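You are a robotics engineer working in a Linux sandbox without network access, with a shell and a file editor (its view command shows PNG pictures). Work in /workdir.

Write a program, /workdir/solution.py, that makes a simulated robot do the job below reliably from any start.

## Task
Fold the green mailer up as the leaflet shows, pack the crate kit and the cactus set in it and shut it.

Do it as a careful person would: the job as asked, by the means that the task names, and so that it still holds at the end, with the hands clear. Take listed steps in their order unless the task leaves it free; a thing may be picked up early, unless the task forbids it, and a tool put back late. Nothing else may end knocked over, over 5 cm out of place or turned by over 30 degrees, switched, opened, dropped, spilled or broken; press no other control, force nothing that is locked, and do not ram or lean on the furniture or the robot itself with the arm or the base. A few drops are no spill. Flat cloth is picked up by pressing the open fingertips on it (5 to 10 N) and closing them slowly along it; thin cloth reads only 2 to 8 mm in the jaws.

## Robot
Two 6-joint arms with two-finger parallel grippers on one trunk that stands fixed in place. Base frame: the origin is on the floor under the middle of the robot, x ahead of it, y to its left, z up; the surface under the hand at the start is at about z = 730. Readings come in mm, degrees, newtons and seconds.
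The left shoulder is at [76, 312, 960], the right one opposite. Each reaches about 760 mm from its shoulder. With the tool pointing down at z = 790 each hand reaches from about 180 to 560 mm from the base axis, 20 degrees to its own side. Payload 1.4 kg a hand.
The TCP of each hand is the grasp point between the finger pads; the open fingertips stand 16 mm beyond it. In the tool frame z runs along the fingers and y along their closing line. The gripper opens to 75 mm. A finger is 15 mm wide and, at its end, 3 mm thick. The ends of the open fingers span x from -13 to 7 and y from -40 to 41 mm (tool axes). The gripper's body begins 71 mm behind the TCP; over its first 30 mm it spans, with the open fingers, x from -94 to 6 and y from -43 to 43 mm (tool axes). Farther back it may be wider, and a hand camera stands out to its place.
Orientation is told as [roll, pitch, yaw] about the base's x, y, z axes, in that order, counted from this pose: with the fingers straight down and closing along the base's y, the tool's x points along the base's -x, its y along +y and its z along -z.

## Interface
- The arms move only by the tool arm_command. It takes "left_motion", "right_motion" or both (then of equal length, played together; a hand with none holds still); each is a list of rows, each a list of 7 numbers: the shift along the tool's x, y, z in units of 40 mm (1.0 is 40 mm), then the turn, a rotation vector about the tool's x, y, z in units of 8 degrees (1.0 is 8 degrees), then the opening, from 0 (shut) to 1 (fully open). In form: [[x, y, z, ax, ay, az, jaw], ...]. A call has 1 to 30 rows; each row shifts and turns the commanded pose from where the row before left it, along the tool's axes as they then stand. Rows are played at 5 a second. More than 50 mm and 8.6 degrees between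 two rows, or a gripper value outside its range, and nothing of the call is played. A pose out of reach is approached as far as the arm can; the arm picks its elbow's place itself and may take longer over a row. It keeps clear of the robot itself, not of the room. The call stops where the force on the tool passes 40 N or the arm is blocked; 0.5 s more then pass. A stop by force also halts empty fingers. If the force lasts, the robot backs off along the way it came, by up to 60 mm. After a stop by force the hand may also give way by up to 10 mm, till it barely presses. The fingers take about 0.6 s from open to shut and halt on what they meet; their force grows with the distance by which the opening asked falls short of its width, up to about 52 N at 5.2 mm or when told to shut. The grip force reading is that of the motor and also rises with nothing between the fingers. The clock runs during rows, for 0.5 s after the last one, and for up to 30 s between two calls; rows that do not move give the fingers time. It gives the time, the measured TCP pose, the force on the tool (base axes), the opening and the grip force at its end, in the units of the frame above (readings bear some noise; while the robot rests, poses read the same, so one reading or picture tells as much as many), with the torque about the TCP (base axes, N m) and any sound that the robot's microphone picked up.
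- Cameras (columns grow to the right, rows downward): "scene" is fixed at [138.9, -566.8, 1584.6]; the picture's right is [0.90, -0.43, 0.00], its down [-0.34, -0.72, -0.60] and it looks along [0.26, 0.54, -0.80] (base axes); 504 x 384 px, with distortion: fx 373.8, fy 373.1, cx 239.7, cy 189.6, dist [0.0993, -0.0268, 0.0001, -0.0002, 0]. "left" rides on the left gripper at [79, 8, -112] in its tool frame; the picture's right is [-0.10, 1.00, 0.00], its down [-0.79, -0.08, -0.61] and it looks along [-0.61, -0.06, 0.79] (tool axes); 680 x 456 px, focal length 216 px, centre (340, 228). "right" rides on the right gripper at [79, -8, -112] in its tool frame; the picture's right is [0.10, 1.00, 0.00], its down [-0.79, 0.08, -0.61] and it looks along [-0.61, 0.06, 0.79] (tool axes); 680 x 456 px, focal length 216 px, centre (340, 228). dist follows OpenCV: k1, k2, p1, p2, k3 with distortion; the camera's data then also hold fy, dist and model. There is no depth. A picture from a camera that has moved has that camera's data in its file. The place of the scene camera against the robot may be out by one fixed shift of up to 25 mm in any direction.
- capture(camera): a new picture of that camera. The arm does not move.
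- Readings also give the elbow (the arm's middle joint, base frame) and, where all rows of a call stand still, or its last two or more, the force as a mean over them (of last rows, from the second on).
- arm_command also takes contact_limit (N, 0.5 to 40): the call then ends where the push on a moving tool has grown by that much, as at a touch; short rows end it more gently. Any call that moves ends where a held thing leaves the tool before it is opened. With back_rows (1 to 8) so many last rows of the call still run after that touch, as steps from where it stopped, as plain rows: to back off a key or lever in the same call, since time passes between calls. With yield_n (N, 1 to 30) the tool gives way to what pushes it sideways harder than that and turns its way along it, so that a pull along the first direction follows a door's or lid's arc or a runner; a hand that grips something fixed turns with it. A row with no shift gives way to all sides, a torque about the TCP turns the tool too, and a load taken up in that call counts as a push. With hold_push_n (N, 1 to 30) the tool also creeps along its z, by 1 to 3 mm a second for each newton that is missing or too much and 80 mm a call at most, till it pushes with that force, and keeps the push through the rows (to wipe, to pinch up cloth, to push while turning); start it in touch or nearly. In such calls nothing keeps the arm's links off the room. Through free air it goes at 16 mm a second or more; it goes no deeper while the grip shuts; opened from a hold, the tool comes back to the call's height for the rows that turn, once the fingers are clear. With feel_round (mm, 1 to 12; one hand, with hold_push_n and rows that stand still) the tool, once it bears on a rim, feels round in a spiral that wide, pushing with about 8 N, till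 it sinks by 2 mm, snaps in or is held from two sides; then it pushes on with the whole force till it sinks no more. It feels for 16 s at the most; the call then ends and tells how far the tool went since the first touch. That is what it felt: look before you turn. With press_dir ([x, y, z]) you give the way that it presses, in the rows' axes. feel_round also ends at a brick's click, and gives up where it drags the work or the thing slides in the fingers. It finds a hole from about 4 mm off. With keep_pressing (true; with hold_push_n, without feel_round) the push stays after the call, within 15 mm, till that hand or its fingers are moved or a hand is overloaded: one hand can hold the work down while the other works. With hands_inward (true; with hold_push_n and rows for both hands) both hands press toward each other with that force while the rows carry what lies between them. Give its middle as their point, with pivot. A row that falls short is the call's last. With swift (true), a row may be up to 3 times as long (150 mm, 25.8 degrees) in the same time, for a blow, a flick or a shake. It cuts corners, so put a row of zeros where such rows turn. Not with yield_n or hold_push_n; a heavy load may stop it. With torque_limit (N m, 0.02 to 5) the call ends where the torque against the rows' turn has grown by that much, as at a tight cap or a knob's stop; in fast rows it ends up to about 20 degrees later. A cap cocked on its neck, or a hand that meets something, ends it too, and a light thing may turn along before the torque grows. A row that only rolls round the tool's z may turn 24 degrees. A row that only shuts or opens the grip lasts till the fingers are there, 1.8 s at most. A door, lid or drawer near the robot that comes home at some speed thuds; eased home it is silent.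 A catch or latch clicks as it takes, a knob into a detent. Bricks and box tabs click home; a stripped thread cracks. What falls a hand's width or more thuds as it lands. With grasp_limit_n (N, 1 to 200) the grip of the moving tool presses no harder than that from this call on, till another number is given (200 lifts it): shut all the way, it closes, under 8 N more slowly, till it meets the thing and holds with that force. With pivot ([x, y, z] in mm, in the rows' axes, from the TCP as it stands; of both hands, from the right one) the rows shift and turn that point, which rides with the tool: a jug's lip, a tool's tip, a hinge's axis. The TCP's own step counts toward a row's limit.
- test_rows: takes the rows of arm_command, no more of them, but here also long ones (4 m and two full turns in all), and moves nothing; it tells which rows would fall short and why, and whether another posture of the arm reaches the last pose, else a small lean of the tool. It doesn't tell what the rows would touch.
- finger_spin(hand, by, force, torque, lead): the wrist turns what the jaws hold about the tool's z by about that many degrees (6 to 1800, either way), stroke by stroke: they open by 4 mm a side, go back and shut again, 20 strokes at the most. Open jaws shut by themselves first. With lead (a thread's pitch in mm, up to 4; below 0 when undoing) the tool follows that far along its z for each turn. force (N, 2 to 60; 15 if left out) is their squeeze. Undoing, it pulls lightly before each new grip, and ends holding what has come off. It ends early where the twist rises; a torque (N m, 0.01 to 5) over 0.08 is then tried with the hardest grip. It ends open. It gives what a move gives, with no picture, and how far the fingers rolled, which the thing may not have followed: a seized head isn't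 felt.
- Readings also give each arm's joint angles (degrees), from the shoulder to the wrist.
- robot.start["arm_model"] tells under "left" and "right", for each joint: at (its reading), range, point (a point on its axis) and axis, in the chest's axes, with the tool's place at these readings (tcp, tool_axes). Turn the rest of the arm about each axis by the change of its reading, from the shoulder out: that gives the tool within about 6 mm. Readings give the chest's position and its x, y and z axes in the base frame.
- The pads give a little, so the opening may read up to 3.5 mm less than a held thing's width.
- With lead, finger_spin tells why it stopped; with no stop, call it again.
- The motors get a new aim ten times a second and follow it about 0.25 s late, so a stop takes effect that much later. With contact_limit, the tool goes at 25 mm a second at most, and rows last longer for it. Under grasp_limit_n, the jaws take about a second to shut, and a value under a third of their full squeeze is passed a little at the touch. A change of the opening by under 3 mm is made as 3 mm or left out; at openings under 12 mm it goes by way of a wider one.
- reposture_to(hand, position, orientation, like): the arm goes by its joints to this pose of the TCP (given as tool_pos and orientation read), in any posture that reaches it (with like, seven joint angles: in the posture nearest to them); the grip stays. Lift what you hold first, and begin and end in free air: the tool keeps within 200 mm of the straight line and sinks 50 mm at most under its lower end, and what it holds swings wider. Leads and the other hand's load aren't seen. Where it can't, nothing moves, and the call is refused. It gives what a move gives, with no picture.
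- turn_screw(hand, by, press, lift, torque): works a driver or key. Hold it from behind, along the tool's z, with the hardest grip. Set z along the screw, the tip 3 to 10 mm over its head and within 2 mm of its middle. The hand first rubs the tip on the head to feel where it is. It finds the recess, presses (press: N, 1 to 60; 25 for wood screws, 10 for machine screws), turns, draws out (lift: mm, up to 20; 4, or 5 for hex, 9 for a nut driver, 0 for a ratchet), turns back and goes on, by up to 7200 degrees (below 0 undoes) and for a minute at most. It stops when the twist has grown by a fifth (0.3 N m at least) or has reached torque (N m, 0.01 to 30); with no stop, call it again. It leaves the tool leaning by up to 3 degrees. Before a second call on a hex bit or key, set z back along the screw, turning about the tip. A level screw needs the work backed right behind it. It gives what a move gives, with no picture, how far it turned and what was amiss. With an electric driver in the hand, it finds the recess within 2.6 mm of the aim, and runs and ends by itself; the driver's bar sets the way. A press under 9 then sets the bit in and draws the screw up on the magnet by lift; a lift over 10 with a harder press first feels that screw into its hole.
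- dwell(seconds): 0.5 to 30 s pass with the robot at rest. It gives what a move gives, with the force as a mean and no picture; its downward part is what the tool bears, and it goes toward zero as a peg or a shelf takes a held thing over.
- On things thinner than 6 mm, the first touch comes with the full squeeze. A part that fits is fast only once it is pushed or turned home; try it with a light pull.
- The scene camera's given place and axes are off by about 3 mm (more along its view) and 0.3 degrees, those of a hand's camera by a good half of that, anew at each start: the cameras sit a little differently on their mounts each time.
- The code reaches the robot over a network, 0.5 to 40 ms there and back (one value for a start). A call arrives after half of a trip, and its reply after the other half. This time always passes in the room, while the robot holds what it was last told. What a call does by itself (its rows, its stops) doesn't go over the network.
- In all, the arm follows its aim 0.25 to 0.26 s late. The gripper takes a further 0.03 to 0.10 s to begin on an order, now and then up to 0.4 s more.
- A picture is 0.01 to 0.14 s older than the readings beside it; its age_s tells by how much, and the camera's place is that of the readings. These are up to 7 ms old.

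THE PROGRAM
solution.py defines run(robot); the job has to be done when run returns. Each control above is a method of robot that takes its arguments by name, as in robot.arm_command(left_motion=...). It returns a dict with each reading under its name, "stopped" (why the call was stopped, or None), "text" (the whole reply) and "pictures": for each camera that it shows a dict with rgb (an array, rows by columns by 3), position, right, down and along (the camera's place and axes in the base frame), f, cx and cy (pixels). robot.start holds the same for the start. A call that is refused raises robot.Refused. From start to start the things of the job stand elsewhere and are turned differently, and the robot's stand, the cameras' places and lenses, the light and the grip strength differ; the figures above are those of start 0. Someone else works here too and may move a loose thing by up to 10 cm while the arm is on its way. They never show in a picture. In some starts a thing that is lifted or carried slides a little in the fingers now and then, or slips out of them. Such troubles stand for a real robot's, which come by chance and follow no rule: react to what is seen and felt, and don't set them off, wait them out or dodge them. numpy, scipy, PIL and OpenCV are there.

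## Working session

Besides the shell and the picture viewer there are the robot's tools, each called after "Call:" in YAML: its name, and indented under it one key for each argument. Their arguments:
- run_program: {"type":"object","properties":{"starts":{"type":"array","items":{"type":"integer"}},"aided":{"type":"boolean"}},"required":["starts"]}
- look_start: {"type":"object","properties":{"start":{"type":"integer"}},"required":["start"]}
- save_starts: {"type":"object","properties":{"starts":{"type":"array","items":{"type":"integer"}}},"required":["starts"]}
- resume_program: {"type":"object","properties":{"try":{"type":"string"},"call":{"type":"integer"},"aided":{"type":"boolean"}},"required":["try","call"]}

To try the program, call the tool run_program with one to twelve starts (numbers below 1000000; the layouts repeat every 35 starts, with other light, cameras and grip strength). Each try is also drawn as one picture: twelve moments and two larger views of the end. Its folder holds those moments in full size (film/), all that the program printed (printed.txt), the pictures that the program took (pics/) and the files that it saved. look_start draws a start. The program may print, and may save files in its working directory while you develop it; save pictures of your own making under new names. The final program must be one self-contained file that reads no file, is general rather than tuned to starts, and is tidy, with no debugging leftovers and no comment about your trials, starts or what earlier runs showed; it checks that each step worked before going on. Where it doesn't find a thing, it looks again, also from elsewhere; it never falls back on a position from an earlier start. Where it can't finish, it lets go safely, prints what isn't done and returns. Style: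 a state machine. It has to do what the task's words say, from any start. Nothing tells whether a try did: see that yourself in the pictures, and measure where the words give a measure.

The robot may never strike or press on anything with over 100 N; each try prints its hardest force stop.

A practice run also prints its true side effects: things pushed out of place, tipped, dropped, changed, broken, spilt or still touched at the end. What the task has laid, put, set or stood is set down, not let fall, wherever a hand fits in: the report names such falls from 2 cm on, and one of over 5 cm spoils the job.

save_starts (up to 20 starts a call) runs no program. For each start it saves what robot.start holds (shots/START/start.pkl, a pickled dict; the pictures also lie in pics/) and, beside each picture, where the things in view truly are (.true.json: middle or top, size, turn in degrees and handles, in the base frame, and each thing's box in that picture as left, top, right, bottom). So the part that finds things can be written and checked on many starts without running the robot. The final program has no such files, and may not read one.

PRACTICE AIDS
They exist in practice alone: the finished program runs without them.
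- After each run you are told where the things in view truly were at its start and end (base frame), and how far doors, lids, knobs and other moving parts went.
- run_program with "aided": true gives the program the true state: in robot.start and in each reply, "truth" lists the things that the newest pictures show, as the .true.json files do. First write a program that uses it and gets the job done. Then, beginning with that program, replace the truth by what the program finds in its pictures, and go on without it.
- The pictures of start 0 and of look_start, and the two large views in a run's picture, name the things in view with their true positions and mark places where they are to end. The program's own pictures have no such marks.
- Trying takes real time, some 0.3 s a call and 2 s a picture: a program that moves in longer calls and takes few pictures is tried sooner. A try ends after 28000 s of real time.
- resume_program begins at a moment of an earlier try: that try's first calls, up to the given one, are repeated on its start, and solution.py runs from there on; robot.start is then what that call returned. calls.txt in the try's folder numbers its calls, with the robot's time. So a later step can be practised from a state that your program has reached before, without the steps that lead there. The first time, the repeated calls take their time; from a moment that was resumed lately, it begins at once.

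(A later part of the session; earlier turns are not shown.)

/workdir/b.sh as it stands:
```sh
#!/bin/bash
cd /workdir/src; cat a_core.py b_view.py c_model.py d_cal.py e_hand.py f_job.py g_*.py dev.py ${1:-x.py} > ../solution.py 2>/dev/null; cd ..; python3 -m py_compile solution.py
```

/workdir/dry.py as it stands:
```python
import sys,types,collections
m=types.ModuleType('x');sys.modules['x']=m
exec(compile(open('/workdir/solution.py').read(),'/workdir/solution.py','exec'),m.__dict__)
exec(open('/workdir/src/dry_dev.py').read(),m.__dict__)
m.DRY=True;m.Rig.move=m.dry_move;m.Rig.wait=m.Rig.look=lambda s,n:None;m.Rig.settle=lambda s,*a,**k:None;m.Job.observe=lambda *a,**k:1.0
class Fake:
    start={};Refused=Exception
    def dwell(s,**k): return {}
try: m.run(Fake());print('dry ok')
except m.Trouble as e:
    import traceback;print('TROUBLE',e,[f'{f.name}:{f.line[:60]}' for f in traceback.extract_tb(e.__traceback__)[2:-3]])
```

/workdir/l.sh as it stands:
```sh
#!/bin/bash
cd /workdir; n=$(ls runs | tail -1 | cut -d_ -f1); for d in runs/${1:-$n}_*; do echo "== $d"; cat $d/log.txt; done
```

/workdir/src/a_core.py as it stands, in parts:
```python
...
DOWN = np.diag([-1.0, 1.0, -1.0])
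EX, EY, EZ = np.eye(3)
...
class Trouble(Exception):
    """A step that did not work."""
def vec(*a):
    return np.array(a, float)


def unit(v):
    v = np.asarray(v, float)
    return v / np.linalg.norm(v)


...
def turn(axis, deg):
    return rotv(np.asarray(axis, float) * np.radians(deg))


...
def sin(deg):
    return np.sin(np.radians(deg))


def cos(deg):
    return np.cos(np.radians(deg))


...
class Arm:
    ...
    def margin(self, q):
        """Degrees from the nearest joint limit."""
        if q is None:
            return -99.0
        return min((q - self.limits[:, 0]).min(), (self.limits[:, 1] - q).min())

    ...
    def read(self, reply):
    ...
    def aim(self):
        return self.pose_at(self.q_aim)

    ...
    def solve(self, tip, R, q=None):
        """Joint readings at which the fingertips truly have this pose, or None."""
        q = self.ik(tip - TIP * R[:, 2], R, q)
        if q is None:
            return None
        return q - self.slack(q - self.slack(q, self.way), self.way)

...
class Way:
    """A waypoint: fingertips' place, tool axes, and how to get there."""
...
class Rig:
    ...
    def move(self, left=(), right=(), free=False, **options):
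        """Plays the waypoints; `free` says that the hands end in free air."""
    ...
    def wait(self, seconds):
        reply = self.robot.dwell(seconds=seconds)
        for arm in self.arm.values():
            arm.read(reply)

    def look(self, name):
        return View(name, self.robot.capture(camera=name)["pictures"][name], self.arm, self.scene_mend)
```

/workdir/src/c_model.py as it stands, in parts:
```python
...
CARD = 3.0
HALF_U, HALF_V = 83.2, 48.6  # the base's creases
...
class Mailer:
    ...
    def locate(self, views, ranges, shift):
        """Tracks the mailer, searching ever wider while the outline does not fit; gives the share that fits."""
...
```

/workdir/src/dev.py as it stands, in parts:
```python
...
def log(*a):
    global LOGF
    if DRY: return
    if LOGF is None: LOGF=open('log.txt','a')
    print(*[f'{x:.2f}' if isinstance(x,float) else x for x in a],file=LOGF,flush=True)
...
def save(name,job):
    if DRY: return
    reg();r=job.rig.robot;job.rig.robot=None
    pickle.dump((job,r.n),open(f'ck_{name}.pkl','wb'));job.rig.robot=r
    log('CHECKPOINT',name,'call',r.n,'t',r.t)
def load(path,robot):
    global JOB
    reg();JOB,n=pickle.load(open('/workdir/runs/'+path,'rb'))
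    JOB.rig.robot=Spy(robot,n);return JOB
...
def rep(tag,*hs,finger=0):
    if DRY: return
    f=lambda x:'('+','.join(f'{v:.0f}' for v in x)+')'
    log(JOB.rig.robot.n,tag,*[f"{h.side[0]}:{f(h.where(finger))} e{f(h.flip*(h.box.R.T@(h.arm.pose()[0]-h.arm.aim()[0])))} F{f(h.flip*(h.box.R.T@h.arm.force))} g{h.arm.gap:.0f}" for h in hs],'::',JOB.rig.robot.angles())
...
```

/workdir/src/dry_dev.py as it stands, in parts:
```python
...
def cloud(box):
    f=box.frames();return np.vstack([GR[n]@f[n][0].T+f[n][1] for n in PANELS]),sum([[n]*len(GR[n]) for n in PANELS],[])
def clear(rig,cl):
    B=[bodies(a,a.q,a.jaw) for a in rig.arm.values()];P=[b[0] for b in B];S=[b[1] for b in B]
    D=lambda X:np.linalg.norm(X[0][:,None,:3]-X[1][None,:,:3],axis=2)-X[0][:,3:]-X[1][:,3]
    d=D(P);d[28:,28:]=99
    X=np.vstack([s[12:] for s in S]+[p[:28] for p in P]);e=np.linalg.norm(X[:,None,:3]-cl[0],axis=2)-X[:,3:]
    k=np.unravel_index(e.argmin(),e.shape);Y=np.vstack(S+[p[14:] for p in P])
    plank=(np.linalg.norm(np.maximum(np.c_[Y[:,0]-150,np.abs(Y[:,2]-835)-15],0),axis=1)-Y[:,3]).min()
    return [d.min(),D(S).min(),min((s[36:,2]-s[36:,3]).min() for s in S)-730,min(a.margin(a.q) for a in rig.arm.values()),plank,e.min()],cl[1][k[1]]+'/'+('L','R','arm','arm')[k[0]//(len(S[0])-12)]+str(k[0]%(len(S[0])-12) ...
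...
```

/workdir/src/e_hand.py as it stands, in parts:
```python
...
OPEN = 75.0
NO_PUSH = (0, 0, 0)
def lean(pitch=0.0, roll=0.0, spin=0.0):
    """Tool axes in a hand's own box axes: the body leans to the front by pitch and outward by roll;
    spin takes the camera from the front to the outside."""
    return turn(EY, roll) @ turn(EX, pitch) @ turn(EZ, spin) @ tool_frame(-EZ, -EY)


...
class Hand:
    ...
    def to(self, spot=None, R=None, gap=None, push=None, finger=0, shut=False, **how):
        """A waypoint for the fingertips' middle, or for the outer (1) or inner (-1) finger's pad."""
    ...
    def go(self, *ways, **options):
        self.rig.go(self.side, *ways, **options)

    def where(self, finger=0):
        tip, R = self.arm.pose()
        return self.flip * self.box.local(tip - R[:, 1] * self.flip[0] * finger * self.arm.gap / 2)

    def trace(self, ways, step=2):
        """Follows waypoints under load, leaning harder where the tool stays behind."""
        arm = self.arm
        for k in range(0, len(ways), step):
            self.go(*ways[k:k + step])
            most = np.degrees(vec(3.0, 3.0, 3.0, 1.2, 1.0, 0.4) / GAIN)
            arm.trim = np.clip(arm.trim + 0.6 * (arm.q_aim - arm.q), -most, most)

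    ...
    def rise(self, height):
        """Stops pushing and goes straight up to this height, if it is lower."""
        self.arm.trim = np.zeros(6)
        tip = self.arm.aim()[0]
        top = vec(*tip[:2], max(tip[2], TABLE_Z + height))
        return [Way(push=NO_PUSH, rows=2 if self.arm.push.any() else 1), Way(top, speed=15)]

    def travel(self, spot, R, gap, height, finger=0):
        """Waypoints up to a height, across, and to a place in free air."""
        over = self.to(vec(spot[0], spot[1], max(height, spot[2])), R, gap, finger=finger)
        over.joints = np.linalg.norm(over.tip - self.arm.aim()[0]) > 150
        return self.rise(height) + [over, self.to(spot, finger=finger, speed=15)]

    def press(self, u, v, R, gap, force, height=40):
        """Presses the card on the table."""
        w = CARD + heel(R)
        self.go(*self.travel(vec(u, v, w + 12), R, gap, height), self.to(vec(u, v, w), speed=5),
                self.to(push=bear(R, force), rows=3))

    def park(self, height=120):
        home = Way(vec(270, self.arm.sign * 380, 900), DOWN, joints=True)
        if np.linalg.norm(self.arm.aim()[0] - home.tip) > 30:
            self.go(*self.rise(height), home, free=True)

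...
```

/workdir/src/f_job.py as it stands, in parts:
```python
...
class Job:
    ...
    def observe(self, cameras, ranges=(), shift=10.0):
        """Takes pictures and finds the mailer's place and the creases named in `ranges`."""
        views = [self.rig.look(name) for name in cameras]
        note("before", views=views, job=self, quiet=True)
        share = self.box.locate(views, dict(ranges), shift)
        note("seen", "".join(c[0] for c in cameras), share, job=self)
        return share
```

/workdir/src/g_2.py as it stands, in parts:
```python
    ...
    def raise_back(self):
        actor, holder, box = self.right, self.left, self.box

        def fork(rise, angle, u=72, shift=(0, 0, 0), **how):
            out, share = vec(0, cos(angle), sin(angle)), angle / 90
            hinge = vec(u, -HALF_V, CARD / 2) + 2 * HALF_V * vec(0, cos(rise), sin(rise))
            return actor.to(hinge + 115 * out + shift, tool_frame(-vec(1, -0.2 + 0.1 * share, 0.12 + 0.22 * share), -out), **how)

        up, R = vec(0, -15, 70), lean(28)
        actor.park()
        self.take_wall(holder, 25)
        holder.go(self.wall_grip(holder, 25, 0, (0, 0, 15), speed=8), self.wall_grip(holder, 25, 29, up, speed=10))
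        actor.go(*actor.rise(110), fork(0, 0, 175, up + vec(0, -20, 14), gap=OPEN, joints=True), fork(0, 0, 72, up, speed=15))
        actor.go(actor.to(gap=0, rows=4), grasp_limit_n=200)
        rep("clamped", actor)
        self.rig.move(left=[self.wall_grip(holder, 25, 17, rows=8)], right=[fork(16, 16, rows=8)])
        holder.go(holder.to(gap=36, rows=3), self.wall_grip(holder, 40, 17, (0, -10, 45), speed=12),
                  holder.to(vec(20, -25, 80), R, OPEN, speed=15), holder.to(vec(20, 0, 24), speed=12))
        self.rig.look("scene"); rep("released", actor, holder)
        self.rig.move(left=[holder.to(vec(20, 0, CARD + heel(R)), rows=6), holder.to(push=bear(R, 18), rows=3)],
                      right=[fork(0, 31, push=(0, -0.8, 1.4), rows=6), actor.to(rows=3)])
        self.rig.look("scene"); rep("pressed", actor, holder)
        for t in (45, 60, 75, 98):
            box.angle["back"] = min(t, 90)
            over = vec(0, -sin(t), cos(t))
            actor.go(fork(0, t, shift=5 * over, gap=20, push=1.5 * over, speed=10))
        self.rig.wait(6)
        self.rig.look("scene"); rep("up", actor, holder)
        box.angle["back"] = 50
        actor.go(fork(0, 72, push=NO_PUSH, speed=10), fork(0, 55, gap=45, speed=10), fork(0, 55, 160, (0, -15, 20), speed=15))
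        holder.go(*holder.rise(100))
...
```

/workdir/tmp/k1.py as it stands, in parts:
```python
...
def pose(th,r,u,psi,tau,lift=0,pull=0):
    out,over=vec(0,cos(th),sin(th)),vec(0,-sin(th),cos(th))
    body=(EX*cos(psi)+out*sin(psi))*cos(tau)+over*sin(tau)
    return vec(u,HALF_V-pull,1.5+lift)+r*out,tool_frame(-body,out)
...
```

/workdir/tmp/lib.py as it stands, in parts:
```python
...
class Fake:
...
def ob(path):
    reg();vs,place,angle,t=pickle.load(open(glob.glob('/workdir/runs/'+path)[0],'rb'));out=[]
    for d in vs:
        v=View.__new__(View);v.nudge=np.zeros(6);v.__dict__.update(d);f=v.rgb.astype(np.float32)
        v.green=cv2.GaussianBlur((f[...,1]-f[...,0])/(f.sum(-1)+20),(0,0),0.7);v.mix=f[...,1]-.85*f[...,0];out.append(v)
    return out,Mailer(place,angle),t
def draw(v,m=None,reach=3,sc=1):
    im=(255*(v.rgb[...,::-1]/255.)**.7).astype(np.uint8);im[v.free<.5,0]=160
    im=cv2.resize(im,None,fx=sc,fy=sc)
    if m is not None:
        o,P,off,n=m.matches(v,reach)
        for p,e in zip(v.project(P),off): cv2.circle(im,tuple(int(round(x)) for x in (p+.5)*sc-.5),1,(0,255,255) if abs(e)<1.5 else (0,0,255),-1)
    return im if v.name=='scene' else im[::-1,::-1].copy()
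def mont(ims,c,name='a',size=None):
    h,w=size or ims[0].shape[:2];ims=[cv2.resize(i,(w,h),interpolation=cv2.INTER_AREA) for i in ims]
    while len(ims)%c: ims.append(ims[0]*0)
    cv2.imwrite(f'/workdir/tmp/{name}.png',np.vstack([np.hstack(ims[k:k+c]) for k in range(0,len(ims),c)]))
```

View /workdir/tmp/a.png

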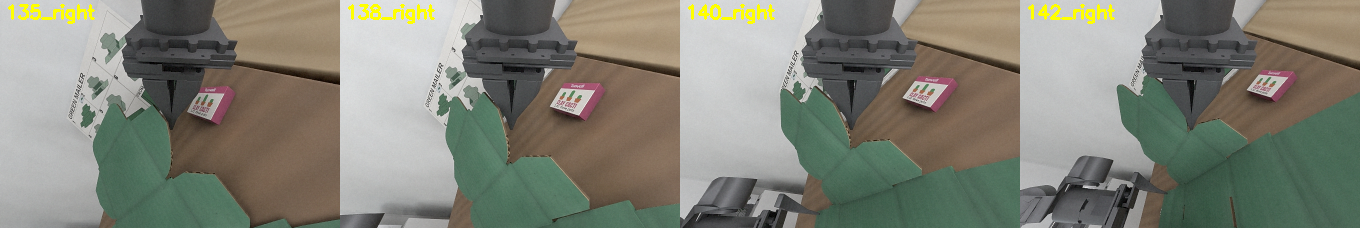

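```bash
cd /workdir && cat > src/x.py <<'E'
@guard
def run(robot):
    j=load('038_start0/ck_raised.pkl',robot)
    actor,holder,box=j.right,j.left,j.box
    def contact(angle, u=40, **how):
        out, over = vec(0, cos(angle), sin(angle)), vec(0, -sin(angle), cos(angle))
        r = np.interp(angle, (60, 140), (100, 90))
        R = turn(EZ, np.interp(angle, (0, 80), (-28, 0))) @ lean(0, 54)
        return actor.to(vec(u, HALF_V, CARD / 2) + r * out - 7 * over, R, 0, **how)
    def sweep(ts):
        for a,u in ts:
            box.angle['back']=a
            actor.trace([contact(a-6,u,speed=8),contact(a,u,speed=8)],1);j.rig.look('right');rep((a,u),actor);log('    trim',actor.arm.trim)
    holder.press(20, -4, lean(30), OPEN, 18, height=90)
    actor.go(contact(23,165,joints=True),contact(23,100,speed=15))
    sweep(((45,70),(62,50),(80,40),(97,40)))
    j.rig.wait(8);actor.arm.trim*=0
    actor.go(contact(70,speed=10),contact(45,speed=10));box.angle['back']=55
    holder.press(175, 0, lean(0, 30, 90), 72, 20, height=90);j.rig.look('right');rep('rest',actor)
    sweep(((80,40),(100,40),(120,40),(135,40),(148,40)))
    j.rig.wait(15);j.rig.look('right');rep('held',actor);actor.arm.trim*=0;box.angle['back']=85
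    actor.go(*[contact(t, speed=12) for t in (130, 100, 70)], contact(70, 170, speed=15))
    holder.go(*holder.rise(100))
    j.observe(["left", "right", "scene"], {"back": (30, 100), "lid":(-10,30),"right wing": (-10, 40)});save('back',j)
E
./b.sh; python3 dry.py | grep -v "right wing"
```

```text
  tight ['lid/L32 -2'] ['sweep:actor.trace([contact(a-6,u,speed=8),cont', 'trace:self.go(*ways[k:k + step])']
  tight ['lid/L32 -2'] ['sweep:actor.trace([contact(a-6,u,speed=8),cont', 'trace:self.go(*ways[k:k + step])']
  tight ['lid/L32 -2'] []
dry ok
```

Call:
resume_program:
  try: "038_start0"
  call: 99
  aided: true

```text
start 0: the program ran to its end; ended at 284 s after 41 calls; force stops 0; side effects: none; picture: runs/040_start0/film.png
truly, at the start (base frame, mm): green mailer middle [398.0, 28.0, 731.0], turned -102.0 degrees; crate kit middle [585.0, 206.0, 738.0], turned -118.0 degrees; green mailer inside top [402.0, 27.0, 733.0], turned -102.0 degrees; cactus set middle [526.0, -179.0, 738.0], turned -158.0 degrees; stair tread middle [271.0, -570.0, 772.0], turned -180.0 degrees; stair tread middle [368.0, -570.0, 772.0], turned -180.0 degrees; newel post middle [470.0, -542.0, 769.0], turned 180.0 degrees; glazed roof panel middle [118.0, -560.0, 738.0], turned 180.0 degrees; stair tread middle [271.0, -662.0, 772.0], turned -180.0 degrees; stair tread middle [368.0, -662.0, 772.0], turned -180.0 degrees; pole sleeve middle [520.0, -542.0, 763.0], turned 180.0 degrees; green mailer left inner wall middle [434.0, 200.0, 731.0], turned to -0.0 degrees (shut 90.0, open 0.0); tiled stair base middle [520.0, -675.0, 839.0], turned 180.0 degrees; green mailer right inner wall middle [363.0, -145.0, 731.0], turned to -0.0 degrees (shut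 90.0, open 0.0); green mailer left wall top middle [428.0, 169.0, 731.0], turned to -0.0 degrees (shut 90.0, open 0.0); green mailer right wall top middle [369.0, -114.0, 731.0], turned to -0.0 degrees (shut 90.0, open 0.0)
truly, at the end (base frame, mm): green mailer middle [292.0, 7.0, 732.0], turned -115.0 degrees; crate kit middle [585.0, 206.0, 738.0], turned -118.0 degrees; green mailer inside top [296.0, 5.0, 733.0], turned -115.0 degrees; cactus set middle [526.0, -179.0, 738.0], turned -158.0 degrees; green mailer left inner wall middle [366.0, 167.0, 732.0], turned to 0.8 degrees (shut 90.0, open 0.0); green mailer right lid wing middle [355.0, -123.0, 816.0], turned to 22.1 degrees (shut 90.0, open 0.0); green mailer left wall top middle [352.0, 139.0, 732.0], turned to -0.8 degrees (shut 90.0, open 0.0); green mailer left back ear middle [394.0, 71.0, 752.0], turned to 1.3 degrees (shut 90.0, open 0.0); green mailer left outer wall middle [339.0, 109.0, 732.0], turned to 0.1 degrees (shut 90.0, open 0.0); green mailer left front ear middle [284.0, 121.0, 758.0], turned to -8.0 degrees (shut 90.0, open 0.0); green mailer left lid wing middle [438.0, 42.0, 810.0], turned to -4.1 degrees (shut 90.0, open 0.0); green mailer tuck flap middle [441.0, -61.0, 866.0], turned to 0.2 degrees (shut 90.0, open 0.0); green mailer lid middle [399.0, -42.0, 811.0], turned to 1.1 degrees (shut 90.0, open 0.0); green mailer right back ear middle [311.0, -113.0, 752.0], turned to 0.1 degrees (shut 90.0, open 0.0); green mailer back wall middle [354.0, -21.0, 753.0], turned to 48.6 degrees (shut 90.0, open 0.0); green mailer front wall middle [245.0, 28.0, 760.0], turned to 82.8 degrees (shut 90.0, open 0.0)
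truly, parts that move: green mailer left inner wall turns from 90 (shut) to 0 (open) degrees: -0 at the start, -0 to 1 on the way, 0.8 at the end; green mailer right inner wall turns from 90 (shut) to 0 (open) degrees: -0 at the start, -0 to -0 on the way, 0 at the end; green mailer left wall top turns from 90 (shut) to 0 (open) degrees: -0 at the start, -0.9 to 0.1 on the way, -0.8 at the end; green mailer right wall top turns from 90 (shut) to 0 (open) degrees: -0 at the start, -0.1 to -0 on the way, -0.1 at the end; green mailer right lid wing turns from 90 (shut) to 0 (open) degrees: 4.6 at the start, 4.6 to 47.3 on the way, 22.1 at the end; green mailer front wall turns from 90 (shut) to 0 (open) degrees: 82.8 at the start, 82.8 to 82.8 on the way, 82.8 at the end; green mailer back wall turns from 90 (shut) to 0 (open) degrees: 36.9 at the start, 36.9 to 91 on the way, 48.6 at the end; green mailer left front ear turns from 90 (shut) to 0 (open) degrees: -8.1 at the start, -8.1 to -8 on the way, -8 at the end
```

```bash
cd /workdir && ./l.sh
```

```text
== runs/040_start0
104 (45, 70) r:(71,126,64) e(1,2,-3) F(1,-1,-1) g0 :: F=83 B=44 Lfe=-8 Rfe=-8 Rw=47 |374,-10,-91
    trim [ 0.8 -0.3  0.   0.2 -1.3  0.4]
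107 (62, 50) r:(49,106,85) e(-1,4,-1) F(3,1,-2) g0 :: B=70 lid=4 Rw=34 |377,-6,-87
    trim [ 1.2 -0.6  0.1  1.  -2.9  0.4]
110 (80, 40) r:(35,74,99) e(-5,1,2) F(-1,3,-3) g0 :: B=88 lid=5 Rw=22 |377,-6,-87
    trim [ 0.5 -0.6  0.3  2.2 -2.3 -0. ]
113 (97, 40) r:(42,59,99) e(2,15,2) F(2,9,-2) g0 :: B=91 |373,-9,-91
    trim [ 1.  -0.4  0.9  5.5 -3.9  0.2]
118 rest r:(38,124,69) e(-1,2,2) F(0,-2,1) g0 :: B=53 lid=1 |352,4,-97
121 (80, 40) r:(41,75,97) e(1,2,0) F(-0,4,0) g0 :: B=70 |352,4,-97 tilt 1
    trim [ 0.2  0.1 -0.4  0.6 -0.5 -0.2]
124 (100, 40) r:(41,50,102) e(1,11,6) F(4,6,1) g0 :: B=80 Lo=2 Lw=-14 |348,4,-98 tilt 2
    trim [ 0.9  0.4  0.5  1.8 -0.7 -0.2]
127 (120, 40) r:(40,5,84) e(-0,-3,-1) F(1,2,0) g0 :: B=88 lid=4 Lo=-0 Lw=-4 |324,4,-105
    trim [ 0.4  0.   0.1  1.8 -0.6 -0.5]
130 (135, 40) r:(40,-10,70) e(0,0,-0) F(2,1,1) g0 ::  |311,4,-109
    trim [ 0.4 -0.   0.3  1.3 -0.8 -0.2]
133 (148, 40) r:(40,-25,54) e(0,-1,-1) F(1,2,0) g0 :: B=80 lid=1 |294,7,-114
    trim [ 0.5 -0.1  0.2  1.5 -0.7 -0.1]
135 held r:(40,-26,53) e(0,-2,-2) F(1,0,2) g0 ::  |292,7,-115
140 seen lrs 0.83 [ 288.1   14.4 -113.4] F=86/83 B=46/49 lid=4/1 Lfe=0/-8 Lw=0/-4 :: B=49 |292,7,-115
CHECKPOINT back call 140 t 283.70
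```

```bash
cd /workdir
cat > tmp/k4.py <<'E'
exec(open('/workdir/tmp/lib.py').read())
DRY=True
j=load('030_start0/ck_front.pkl',Fake());h=j.left;a=h.arm;box=j.box
j.right.arm.q=j.right.arm.solve(vec(270,-380,900),DOWN)
for x0,y0 in ((345,0),(385,0),(425,0),(385,-40)):
 for psi in (0,15,30):
  o=[];q=None
  for th in (85,100,120,140,155):
    box.angle['back']=min(th,143);box.place=vec(x0,y0,-90);cl=cloud(box);keep=[n not in('lid','tuck','left wing') for n in cl[1]];cl=(cl[0][keep],[n for n,k in zip(cl[1],keep) if k])
    tb=th-10*(th>85);out=vec(0,cos(th),sin(th));s=vec(15,HALF_V,1.5)+58*vec(0,cos(min(tb,143)),sin(min(tb,143)))+80*out
    w=h.to(s,turn(EX,th-90)@lean(0,psi,90));q=a.solve(w.tip,w.R,q)
    if a.margin(q)<1: o.append(f'{str(q):>34}');continue
    a.q=q;a.jaw=0;c,n=clear(j.rig,cl);o.append(f'm{c[3]:2.0f} J4{q[3]:4.0f} J5{q[4]:3.0f} pl{c[4]:3.0f} c{c[5]:3.0f}')
  print(x0,y0,psi,' | '.join(o))
E
python3 tmp/k4.py
```

```text
345 0 0 m 4 J4  84 J5 87 pl132 c 61 | m24 J4  57 J5 97 pl132 c 59 | m24 J4  32 J5116 pl118 c 57 | m24 J4  11 J5137 pl 33 c 55 | m24 J4  -3 J5154 pl-29 c 52
345 0 15 m24 J4  64 J5 75 pl132 c 74 | m24 J4  40 J5 86 pl132 c 73 | m24 J4  13 J5105 pl120 c 71 | m24 J4 -17 J5128 pl 34 c 61 | m24 J4 -45 J5145 pl-29 c 51
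345 0 30 m24 J4  48 J5 62 pl132 c 85 | m24 J4  25 J5 73 pl132 c 84 | m24 J4  -5 J5 92 pl121 c 83 | m21 J4 -42 J5115 pl 35 c 58 | m 8 J4 -80 J5131 pl-30 c 47
385 0 0                               None | m24 J4  61 J5 97 pl132 c 59 | m24 J4  31 J5114 pl132 c 57 | m24 J4   5 J5135 pl 64 c 55 | m24 J4 -17 J5151 pl-11 c 52
385 0 15 m15 J4  73 J5 75 pl132 c 75 | m24 J4  44 J5 85 pl132 c 73 | m24 J4  13 J5103 pl132 c 71 | m24 J4 -21 J5124 pl 66 c 61 | m24 J4 -53 J5140 pl-11 c 50
385 0 30 m24 J4  55 J5 62 pl132 c 86 | m24 J4  29 J5 71 pl132 c 85 | m24 J4  -4 J5 88 pl132 c 83 | m24 J4 -43 J5108 pl 66 c 58 | m 6 J4 -82 J5123 pl-11 c 47
425 0 0                               None | m20 J4  68 J5 97 pl132 c 60 | m24 J4  32 J5113 pl132 c 58 | m24 J4   1 J5132 pl 90 c 55 | m24 J4 -26 J5147 pl  7 c 51
425 0 15                               None | m24 J4  49 J5 84 pl132 c 74 | m24 J4  14 J5100 pl132 c 72 | m24 J4 -23 J5120 pl 91 c 62 | m24 J4 -57 J5134 pl  6 c 50
425 0 30 m23 J4  65 J5 61 pl132 c 86 | m24 J4  34 J5 70 pl132 c 85 | m24 J4  -2 J5 85 pl132 c 84 | m24 J4 -42 J5103 pl 92 c 59 | m 8 J4 -80 J5116 pl  9 c 47
385 -40 0                               None | m19 J4  69 J5 97 pl132 c 60 | m24 J4  37 J5115 pl132 c 58 | m24 J4  12 J5136 pl 64 c 56 | m24 J4  -7 J5152 pl-12 c 52
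385 -40 15 m 3 J4  85 J5 75 pl132 c 75 | m24 J4  48 J5 86 pl132 c 73 | m24 J4  16 J5104 pl132 c 72 | m24 J4 -15 J5126 pl 64 c 62 | m24 J4 -44 J5141 pl-11 c 51
385 -40 30 m24 J4  56 J5 63 pl132 c 86 | m24 J4  30 J5 73 pl132 c 85 | m24 J4  -2 J5 91 pl132 c 83 | m24 J4 -38 J5111 pl 65 c 59 | m16 J4 -72 J5126 pl-11 c 47
```

```bash
cd /workdir && python3 - <<'E'
s=open('src/g_2.py').read()
i=s.index('        for t in (45, 60, 75, 98):')
s=s[:i]+'''        actor.go(*[fork(0, t, shift=5 * vec(0, -sin(t), cos(t)), gap=20, push=1.8 * vec(0, -sin(t), cos(t)), speed=10)
                   for t in (45, 60, 75, 88)])
        actor.go(actor.to(gap=0, rows=4))
        self.rig.look("right"); rep("up", actor, holder)
        far = np.linalg.norm(actor.where()[1:] - (HALF_V, CARD / 2))
        box.angle["back"] = 75
        actor.go(actor.to(push=(0, 0, -2), rows=2))
        holder.go(holder.to(push=NO_PUSH, rows=3), holder.to(vec(30, -25, 75), speed=12), holder.to(vec(90, -40, 190), speed=25))
        out = -actor.axes()[:, 0]
        spot = (actor.where() + (135 - far) * unit(out * (0, 1, 1))) * (0, 1, 1) + 15 * EX
        self.rig.look("right"); rep("alone", actor, holder)
        self.take_lid(holder, spot, np.degrees(np.arctan2(out[2], out[1])))
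        actor.go(actor.to(gap=45, push=NO_PUSH, rows=3), Way(actor.arm.aim()[0] - 90 * actor.arm.aim()[1][:, 2], speed=15))
        actor.park()

    def take_lid(self, hand, spot, angle):
        """Grips the standing lid from above, over the tuck flap."""
        R = turn(EX, angle - 90) @ lean(0, 22, 90)
        hand.go(*hand.travel(spot - 90 * R[:, 2], R, OPEN, 215), hand.to(spot, speed=15), free=True)
        hand.go(hand.to(gap=0, rows=4))
        rep("lid", hand)
        if hand.arm.gap < 0.8:
            raise Trouble("the fingers missed the lid")

    def set_back(self, top=141):
        """Tips the gripped lid over the base, which bears on the table, until the back crease has set."""
        hand, box = self.left, self.box

        def tipped(angle, load, **how):
            bent = angle + 8 * load
            spot = vec(15, HALF_V, CARD / 2) + 58 * vec(0, cos(angle), sin(angle)) + 77 * vec(0, cos(bent), sin(bent))
            return hand.to(spot, turn(EX, bent - 90) @ lean(0, np.interp(angle, (90, 140), (22, 15)), 90), push=(0, 0, -3.5 * load), **how)

        box.place = vec(400, 0, -90)
        hand.go(tipped(88, 0.5, speed=10))
        for t in (105, 125, top):
            box.angle["back"] = t
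            hand.go(tipped(t, 1, speed=8))
            self.rig.look("right"); rep(t, hand)
        self.rig.wait(15)
        box.angle["back"] = 85
        hand.go(tipped(120, 0.6, speed=10), tipped(100, 0.3, speed=10), tipped(86, 0, speed=10))
        hand.go(hand.to(gap=50, rows=3), Way(hand.arm.aim()[0] - 90 * hand.arm.aim()[1][:, 2], speed=15))
        hand.park()
        self.observe(["left", "right", "scene"], {"back": (50, 100), "lid": (-10, 30), "right wing": (-10, 40)})
'''
s=s.replace('''        self.rig.look("scene"); rep("released", actor, holder)\n''','').replace('''        self.rig.look("scene"); rep("pressed", actor, holder)\n''','').replace('''        rep("clamped", actor)\n''','')
s=s.replace("vec(20, 0, 24)","vec(20, -3, 24)").replace("vec(20, 0, CARD","vec(20, -3, CARD").replace("lean(28)","lean(30)")
open('src/g_2.py','w').write(s)
s=open('src/e_hand.py').read()
s=s.replace("    def trace(",'''    def axes(self):
        """The tool's true axes, in the hand's own box axes."""
        return self.flip[:, None] * (self.box.R.T @ self.arm.pose()[1]) * vec(1, self.flip[0], 1)

    def trace(''')
open('src/e_hand.py','w').write(s)
E
cat > src/x.py <<'E'
@guard
def run(robot):
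    j=load('030_start0/ck_front.pkl',robot)
    j.raise_back();save('raised',j);j.set_back();save('back',j)
E
./b.sh; python3 dry.py | grep -v "right wing/R"
```

```text
  tight ['tuck/L15 -3'] ['raise_back:self.take_lid(holder, spot, np.degrees(n', 'take_lid:hand.go(*hand.travel(spot - 90 * R[:, 2]']
  tight ['tuck/L20 -7'] ['set_back:hand.go(tipped(t, 1, speed=8))']
  tight ['tuck/L18 -6'] ['set_back:hand.go(tipped(t, 1, speed=8))']
  tight ['tuck/L19 -7'] ['set_back:hand.go(tipped(t, 1, speed=8))']
  tight ['tuck/L27 -4'] ['set_back:hand.go(tipped(120, 0.6, speed=10), tipp']
  tight ['joint 2'] ['set_back:hand.go(hand.to(gap=50, rows=3), Way(han']
  tight ['joint 2'] ['set_back:hand.park()', 'park:self.go(*self.rise(height), home, free=T']
dry ok
```

```bash
cd /workdir && python3 - <<'E'
s=open('src/g_2.py').read()
s=s.replace("turn(EX, angle - 90) @ lean(0, 22, 90)","turn(EX, angle - 90) @ lean(0, 28, 90)").replace("(22, 15)","(28, 15)").replace("(135 - far)","(140 - far)").replace("+ 77 * vec","+ 82 * vec")
s=s.replace("Way(actor.arm.aim()[0] - 90 * actor.arm.aim()[1][:, 2], speed=15)","actor.back(90)").replace("Way(hand.arm.aim()[0] - 90 * hand.arm.aim()[1][:, 2], speed=15)","hand.back(85)")
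open('src/g_2.py','w').write(s)
s=open('src/e_hand.py').read()
s=s.replace("    def travel(",'''    def back(self, distance):
        """A waypoint straight back along the fingers from where the hand is aimed."""
        tip, R = self.arm.aim()
        return Way(tip - distance * R[:, 2], speed=15)

    def travel(''')
open('src/e_hand.py','w').write(s)
E
./b.sh; python3 dry.py | grep -v "right wing/R" | grep -v tuck/L
```

```text
dry ok
```

Call:
resume_program:
  try: "030_start0"
  call: 77
  aided: true

```text
start 0: the program ran to its end; ended at 252 s after 33 calls; force stops 0; side effects: none; picture: runs/041_start0/film.png
truly, at the start (base frame, mm): green mailer middle [398.0, 28.0, 731.0], turned -102.0 degrees; crate kit middle [585.0, 206.0, 738.0], turned -118.0 degrees; green mailer inside top [402.0, 27.0, 733.0], turned -102.0 degrees; cactus set middle [526.0, -179.0, 738.0], turned -158.0 degrees; stair tread middle [271.0, -570.0, 772.0], turned -180.0 degrees; stair tread middle [368.0, -570.0, 772.0], turned -180.0 degrees; newel post middle [470.0, -542.0, 769.0], turned 180.0 degrees; glazed roof panel middle [118.0, -560.0, 738.0], turned 180.0 degrees; stair tread middle [271.0, -662.0, 772.0], turned -180.0 degrees; stair tread middle [368.0, -662.0, 772.0], turned -180.0 degrees; pole sleeve middle [520.0, -542.0, 763.0], turned 180.0 degrees; green mailer left inner wall middle [434.0, 200.0, 731.0], turned to -0.0 degrees (shut 90.0, open 0.0); tiled stair base middle [520.0, -675.0, 839.0], turned 180.0 degrees; green mailer right inner wall middle [363.0, -145.0, 731.0], turned to -0.0 degrees (shut 90.0, open 0.0); green mailer left wall top middle [428.0, 169.0, 731.0], turned to -0.0 degrees (shut 90.0, open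 0.0); green mailer right wall top middle [369.0, -114.0, 731.0], turned to -0.0 degrees (shut 90.0, open 0.0)
truly, at the end (base frame, mm): green mailer middle [363.0, -18.0, 731.0], turned -92.0 degrees; crate kit middle [585.0, 206.0, 738.0], turned -118.0 degrees; green mailer inside top [367.0, -18.0, 733.0], turned -92.0 degrees; cactus set middle [526.0, -179.0, 738.0], turned -158.0 degrees; stair tread middle [271.0, -570.0, 772.0], turned -180.0 degrees; stair tread middle [368.0, -570.0, 772.0], turned -180.0 degrees; green mailer right inner wall middle [358.0, -194.0, 733.0], turned to 0.1 degrees (shut 90.0, open 0.0); glazed roof panel middle [118.0, -560.0, 738.0], turned 180.0 degrees; green mailer left inner wall middle [368.0, 159.0, 732.0], turned to 0.0 degrees (shut 90.0, open 0.0); newel post middle [470.0, -542.0, 769.0], turned 180.0 degrees; green mailer right wall top middle [359.0, -162.0, 732.0], turned to 0.7 degrees (shut 90.0, open 0.0); green mailer right front ear middle [306.0, -117.0, 759.0], turned to -8.1 degrees (shut 90.0, open 0.0); green mailer left wall top middle [367.0, 127.0, 732.0], turned to 0.1 degrees (shut 90.0, open 0.0); stair tread middle [271.0, -662.0, 772.0], turned -180.0 degrees; green mailer left front ear middle [312.0, 85.0, 759.0], turned to -8.1 degrees (shut 90.0, open 0.0); green mailer right outer wall middle [360.0, -130.0, 732.0], turned to 0.6 degrees (shut 90.0, open 0.0)
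truly, parts that move: green mailer left inner wall turns from 90 (shut) to 0 (open) degrees: -0 at the start, -0 to -0 on the way, 0 at the end; green mailer right inner wall turns from 90 (shut) to 0 (open) degrees: -0 at the start, -0 to 0.1 on the way, 0.1 at the end; green mailer left wall top turns from 90 (shut) to 0 (open) degrees: -0 at the start, -0 to 0.1 on the way, 0.1 at the end; green mailer right wall top turns from 90 (shut) to 0 (open) degrees: -0 at the start, -0.1 to 0.7 on the way, 0.7 at the end; green mailer right front ear turns from 90 (shut) to 0 (open) degrees: -8.1 at the start, -8.1 to -8.1 on the way, -8.1 at the end; green mailer front wall turns from 90 (shut) to 0 (open) degrees: 85.5 at the start, 56.4 to 85.6 on the way, 84.3 at the end; green mailer left front ear turns from 90 (shut) to 0 (open) degrees: -8.1 at the start, -8.1 to -8.1 on the way, -8.1 at the end; green mailer left outer wall turns from 90 (shut) to 0 (open) degrees: 0 at the start, 0 to 2.4 on the way, 0.1 at the end
```

```bash
cd /workdir && ./l.sh
```

```text
== runs/041_start0
80 took l:(25,-49,30) e(-0,1,-0) F(2,-2,0) g2 :: F=86 Lfe=-8 Rfe=-8 |389,0,-95
89 up r:(79,54,110) e(7,7,-7) F(3,4,-0) g3 l:(17,-3,4) e(-3,0,-2) F(-2,-5,17) g75 :: B=76 lid=12 Lw=-4 Rw=14 |373,-16,-92
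92 alone r:(76,48,110) e(4,0,-7) F(1,0,0) g2 l:(91,-39,186) e(1,1,-2) F(-0,1,-1) g75 :: Lw=-1 Rw=4 |374,-3,-99 tilt 1
94 lid l:(15,53,144) e(-1,0,1) F(1,-0,3) g2 :: tuck=-2 Rw=7 |369,-5,-97 tilt 1
CHECKPOINT raised call 96 t 219.50
99 105 l:(11,4,134) e(-4,2,1) F(-0,2,3) g2 :: B=64 lid=49 tuck=1 Rw=4 |364,-20,-90 tilt 2
101 125 l:(6,-34,118) e(-9,6,8) F(0,1,4) g2 :: lid=73 tuck=-0 |355,-25,-84 tilt 3
103 141 l:(3,-59,92) e(-12,8,12) F(0,2,4) g2 :: B=60 lid=93 |346,-29,-79
110 seen lrs 0.71 [361.1  -7.7 -89.7] Lfe=0/-8 Rfe=0/-8 ::  |363,-18,-92
CHECKPOINT back call 110 t 251.80
```

```bash
cd /workdir && python3 - <<'E'
s=open('src/g_2.py').read()
s=s.replace('''        actor.go(actor.to(push=(0, 0, -2), rows=2))
''','')
s=s.replace('''        out = -actor.axes()[:, 0]
''','''        actor.go(actor.to(actor.where() + vec(0, -5, 25), push=NO_PUSH, speed=10))
        out = -actor.axes()[:, 0]
''')
s=s.replace("        holder.go(holder.to(push=NO_PUSH, rows=3), holder.to(vec(30, -25, 75), speed=12), holder.to(vec(90, -40, 190), speed=25))",
"        self.rig.move(left=[holder.to(push=NO_PUSH, rows=3), holder.to(vec(30, -25, 85), speed=12), holder.to(vec(90, -40, 200), speed=25)],\n                      right=[actor.to(push=NO_PUSH, rows=3)])")
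s=s.replace("OPEN, 215)","OPEN, 200)")
i=s.index('        def tipped(');k=s.index('        hand.go(hand.to(gap=50, rows=3)')
s=s[:i]+'''        def tipped(rise, wall, load, **how):
            lid = wall + 7 * load
            spot = vec(15, -HALF_V, CARD / 2) + sum(r * vec(0, cos(t), sin(t)) for r, t in ((97, rise), (58, wall), (82, lid)))
            return hand.to(spot, turn(EX, lid - 90) @ lean(0, np.interp(wall, (90, 140), (28, 15)), 90), push=(0, 0, -2.5 * load), **how)

        box.place = vec(400, 0, -90)
        hand.go(tipped(45, 98, 0, speed=10), tipped(60, 120, 0, speed=10))
        for rise, wall in ((40, 124), (20, 128), (0, 132), (0, top)):
            hand.go(tipped(rise, wall, 1, speed=8))
            self.rig.look("right"); rep(wall - rise, hand)
        self.rig.wait(15)
        box.angle["back"] = 85
        hand.go(tipped(0, 120, 0.6, speed=10), tipped(1, 100, 0.3, speed=10), tipped(1, 86, 0, speed=10))
'''+s[k:]
open('src/g_2.py','w').write(s)
E
./b.sh; python3 dry.py | grep -v "right wing/R" | grep -v tuck/L
```

```text
dry ok
```

Call:
resume_program:
  try: "030_start0"
  call: 77
  aided: true

```text
start 0: the program ran to its end; ended at 256 s after 35 calls; force stops 0; side effects: none; picture: runs/042_start0/film.png
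truly, at the start (base frame, mm): green mailer middle [398.0, 28.0, 731.0], turned -102.0 degrees; crate kit middle [585.0, 206.0, 738.0], turned -118.0 degrees; green mailer inside top [402.0, 27.0, 733.0], turned -102.0 degrees; cactus set middle [526.0, -179.0, 738.0], turned -158.0 degrees; stair tread middle [271.0, -570.0, 772.0], turned -180.0 degrees; stair tread middle [368.0, -570.0, 772.0], turned -180.0 degrees; newel post middle [470.0, -542.0, 769.0], turned 180.0 degrees; glazed roof panel middle [118.0, -560.0, 738.0], turned 180.0 degrees; stair tread middle [271.0, -662.0, 772.0], turned -180.0 degrees; stair tread middle [368.0, -662.0, 772.0], turned -180.0 degrees; pole sleeve middle [520.0, -542.0, 763.0], turned 180.0 degrees; green mailer left inner wall middle [434.0, 200.0, 731.0], turned to -0.0 degrees (shut 90.0, open 0.0); tiled stair base middle [520.0, -675.0, 839.0], turned 180.0 degrees; green mailer right inner wall middle [363.0, -145.0, 731.0], turned to -0.0 degrees (shut 90.0, open 0.0); green mailer left wall top middle [428.0, 169.0, 731.0], turned to -0.0 degrees (shut 90.0, open 0.0); green mailer right wall top middle [369.0, -114.0, 731.0], turned to -0.0 degrees (shut 90.0, open 0.0)
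truly, at the end (base frame, mm): green mailer middle [404.0, -19.0, 731.0], turned -91.0 degrees; crate kit middle [585.0, 206.0, 738.0], turned -118.0 degrees; green mailer inside top [408.0, -19.0, 733.0], turned -91.0 degrees; cactus set middle [526.0, -179.0, 738.0], turned -158.0 degrees; stair tread middle [271.0, -570.0, 772.0], turned -180.0 degrees; stair tread middle [368.0, -570.0, 772.0], turned -180.0 degrees; glazed roof panel middle [118.0, -560.0, 738.0], turned 180.0 degrees; green mailer right inner wall middle [400.0, -195.0, 734.0], turned to 1.2 degrees (shut 90.0, open 0.0); newel post middle [470.0, -542.0, 769.0], turned 180.0 degrees; green mailer left inner wall middle [409.0, 157.0, 732.0], turned to 0.2 degrees (shut 90.0, open 0.0); green mailer right wall top middle [400.0, -164.0, 732.0], turned to 1.1 degrees (shut 90.0, open 0.0); green mailer right front ear middle [348.0, -118.0, 759.0], turned to -6.4 degrees (shut 90.0, open 0.0); stair tread middle [271.0, -662.0, 772.0], turned -180.0 degrees; green mailer left wall top middle [408.0, 126.0, 732.0], turned to 0.3 degrees (shut 90.0, open 0.0); green mailer left front ear middle [353.0, 83.0, 759.0], turned to -8.0 degrees (shut 90.0, open 0.0); stair tread middle [368.0, -662.0, 772.0], turned -180.0 degrees
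truly, parts that move: green mailer left inner wall turns from 90 (shut) to 0 (open) degrees: -0 at the start, -0 to 0.2 on the way, 0.2 at the end; green mailer right inner wall turns from 90 (shut) to 0 (open) degrees: -0 at the start, -0 to 1.2 on the way, 1.2 at the end; green mailer left wall top turns from 90 (shut) to 0 (open) degrees: -0 at the start, -0 to 0.3 on the way, 0.3 at the end; green mailer right wall top turns from 90 (shut) to 0 (open) degrees: -0 at the start, -0.1 to 1.1 on the way, 1.1 at the end; green mailer right front ear turns from 90 (shut) to 0 (open) degrees: -8.1 at the start, -8.1 to -6 on the way, -6.4 at the end; green mailer front wall turns from 90 (shut) to 0 (open) degrees: 85.5 at the start, 56.4 to 85.6 on the way, 84.2 at the end; green mailer left front ear turns from 90 (shut) to 0 (open) degrees: -8.1 at the start, -8.1 to -8 on the way, -8 at the end; green mailer left outer wall turns from 90 (shut) to 0 (open) degrees: 0 at the start, -0.8 to 2.4 on the way, 0.2 at the end
```

```bash
cd /workdir && ./l.sh
```

```text
== runs/042_start0
80 took l:(25,-49,30) e(-0,1,-0) F(2,-2,0) g2 :: F=86 Lfe=-8 Rfe=-8 |389,0,-95
89 up r:(79,54,109) e(7,6,-7) F(3,4,-0) g3 l:(17,-3,4) e(-3,-0,-2) F(-2,-5,18) g75 :: B=76 lid=12 Lw=-4 Rw=14 |373,-15,-92
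92 alone r:(76,42,136) e(1,-1,-1) F(-0,1,-0) g2 l:(90,-40,197) e(0,1,-2) F(-1,-0,-1) g75 :: B=64 lid=8 Lw=-1 Rw=3 |375,-2,-100 tilt 16
94 lid l:(16,45,169) e(-1,-1,-1) F(2,-2,2) g3 :: tuck=-3 Rw=6 |369,-3,-97 tilt 16
CHECKPOINT raised call 96 t 220.60
99 84 l:(10,-68,167) e(-5,-7,-8) F(1,-1,2) g2 :: B=98 lid=12 tuck=1 Rfe=-6 Rbe=-3 Rw=4 |364,-8,-87 tilt 20
101 108 l:(12,-57,130) e(-3,-5,-8) F(1,-1,3) g2 :: B=122 Rbe=-6 |383,-6,-86 tilt 8
103 132 l:(5,-49,104) e(-10,3,6) F(1,-0,5) g2 :: B=135 lid=6 |411,-16,-83 tilt 5
105 141 l:(3,-64,90) e(-12,3,9) F(-2,1,3) g2 :: B=138 lid=12 Lbe=-4 |407,-15,-80 tilt 3
112 seen lrs 0.80 [405.3  -7.4 -89.4] Lfe=0/-8 Rfe=0/-6 ::  |404,-19,-91
CHECKPOINT back call 112 t 255.80
```

```bash
cd /workdir && cat > tmp/o3.py <<'E'
exec(open('/workdir/tmp/lib.py').read())
vs,m,t=ob(sys.argv[1]);R=eval(sys.argv[2]);s=m.locate(vs,R,10);print(s,m.place,{k:round(float(m.angle[k]),1) for k in R})
mont([draw(v,m) for v in vs],3,size=(312,466))
E
python3 tmp/o3.py 042_start0/ob_112.pkl '{"back":(50,100),"lid":(-10,30),"right wing":(-10,40),"front":(70,100)}'
```

```text
0.8642789820923656 [406.6  -7.4 -89.4] {'back': 79.4, 'lid': 2.8, 'right wing': 5.9, 'front': 82.4}
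```

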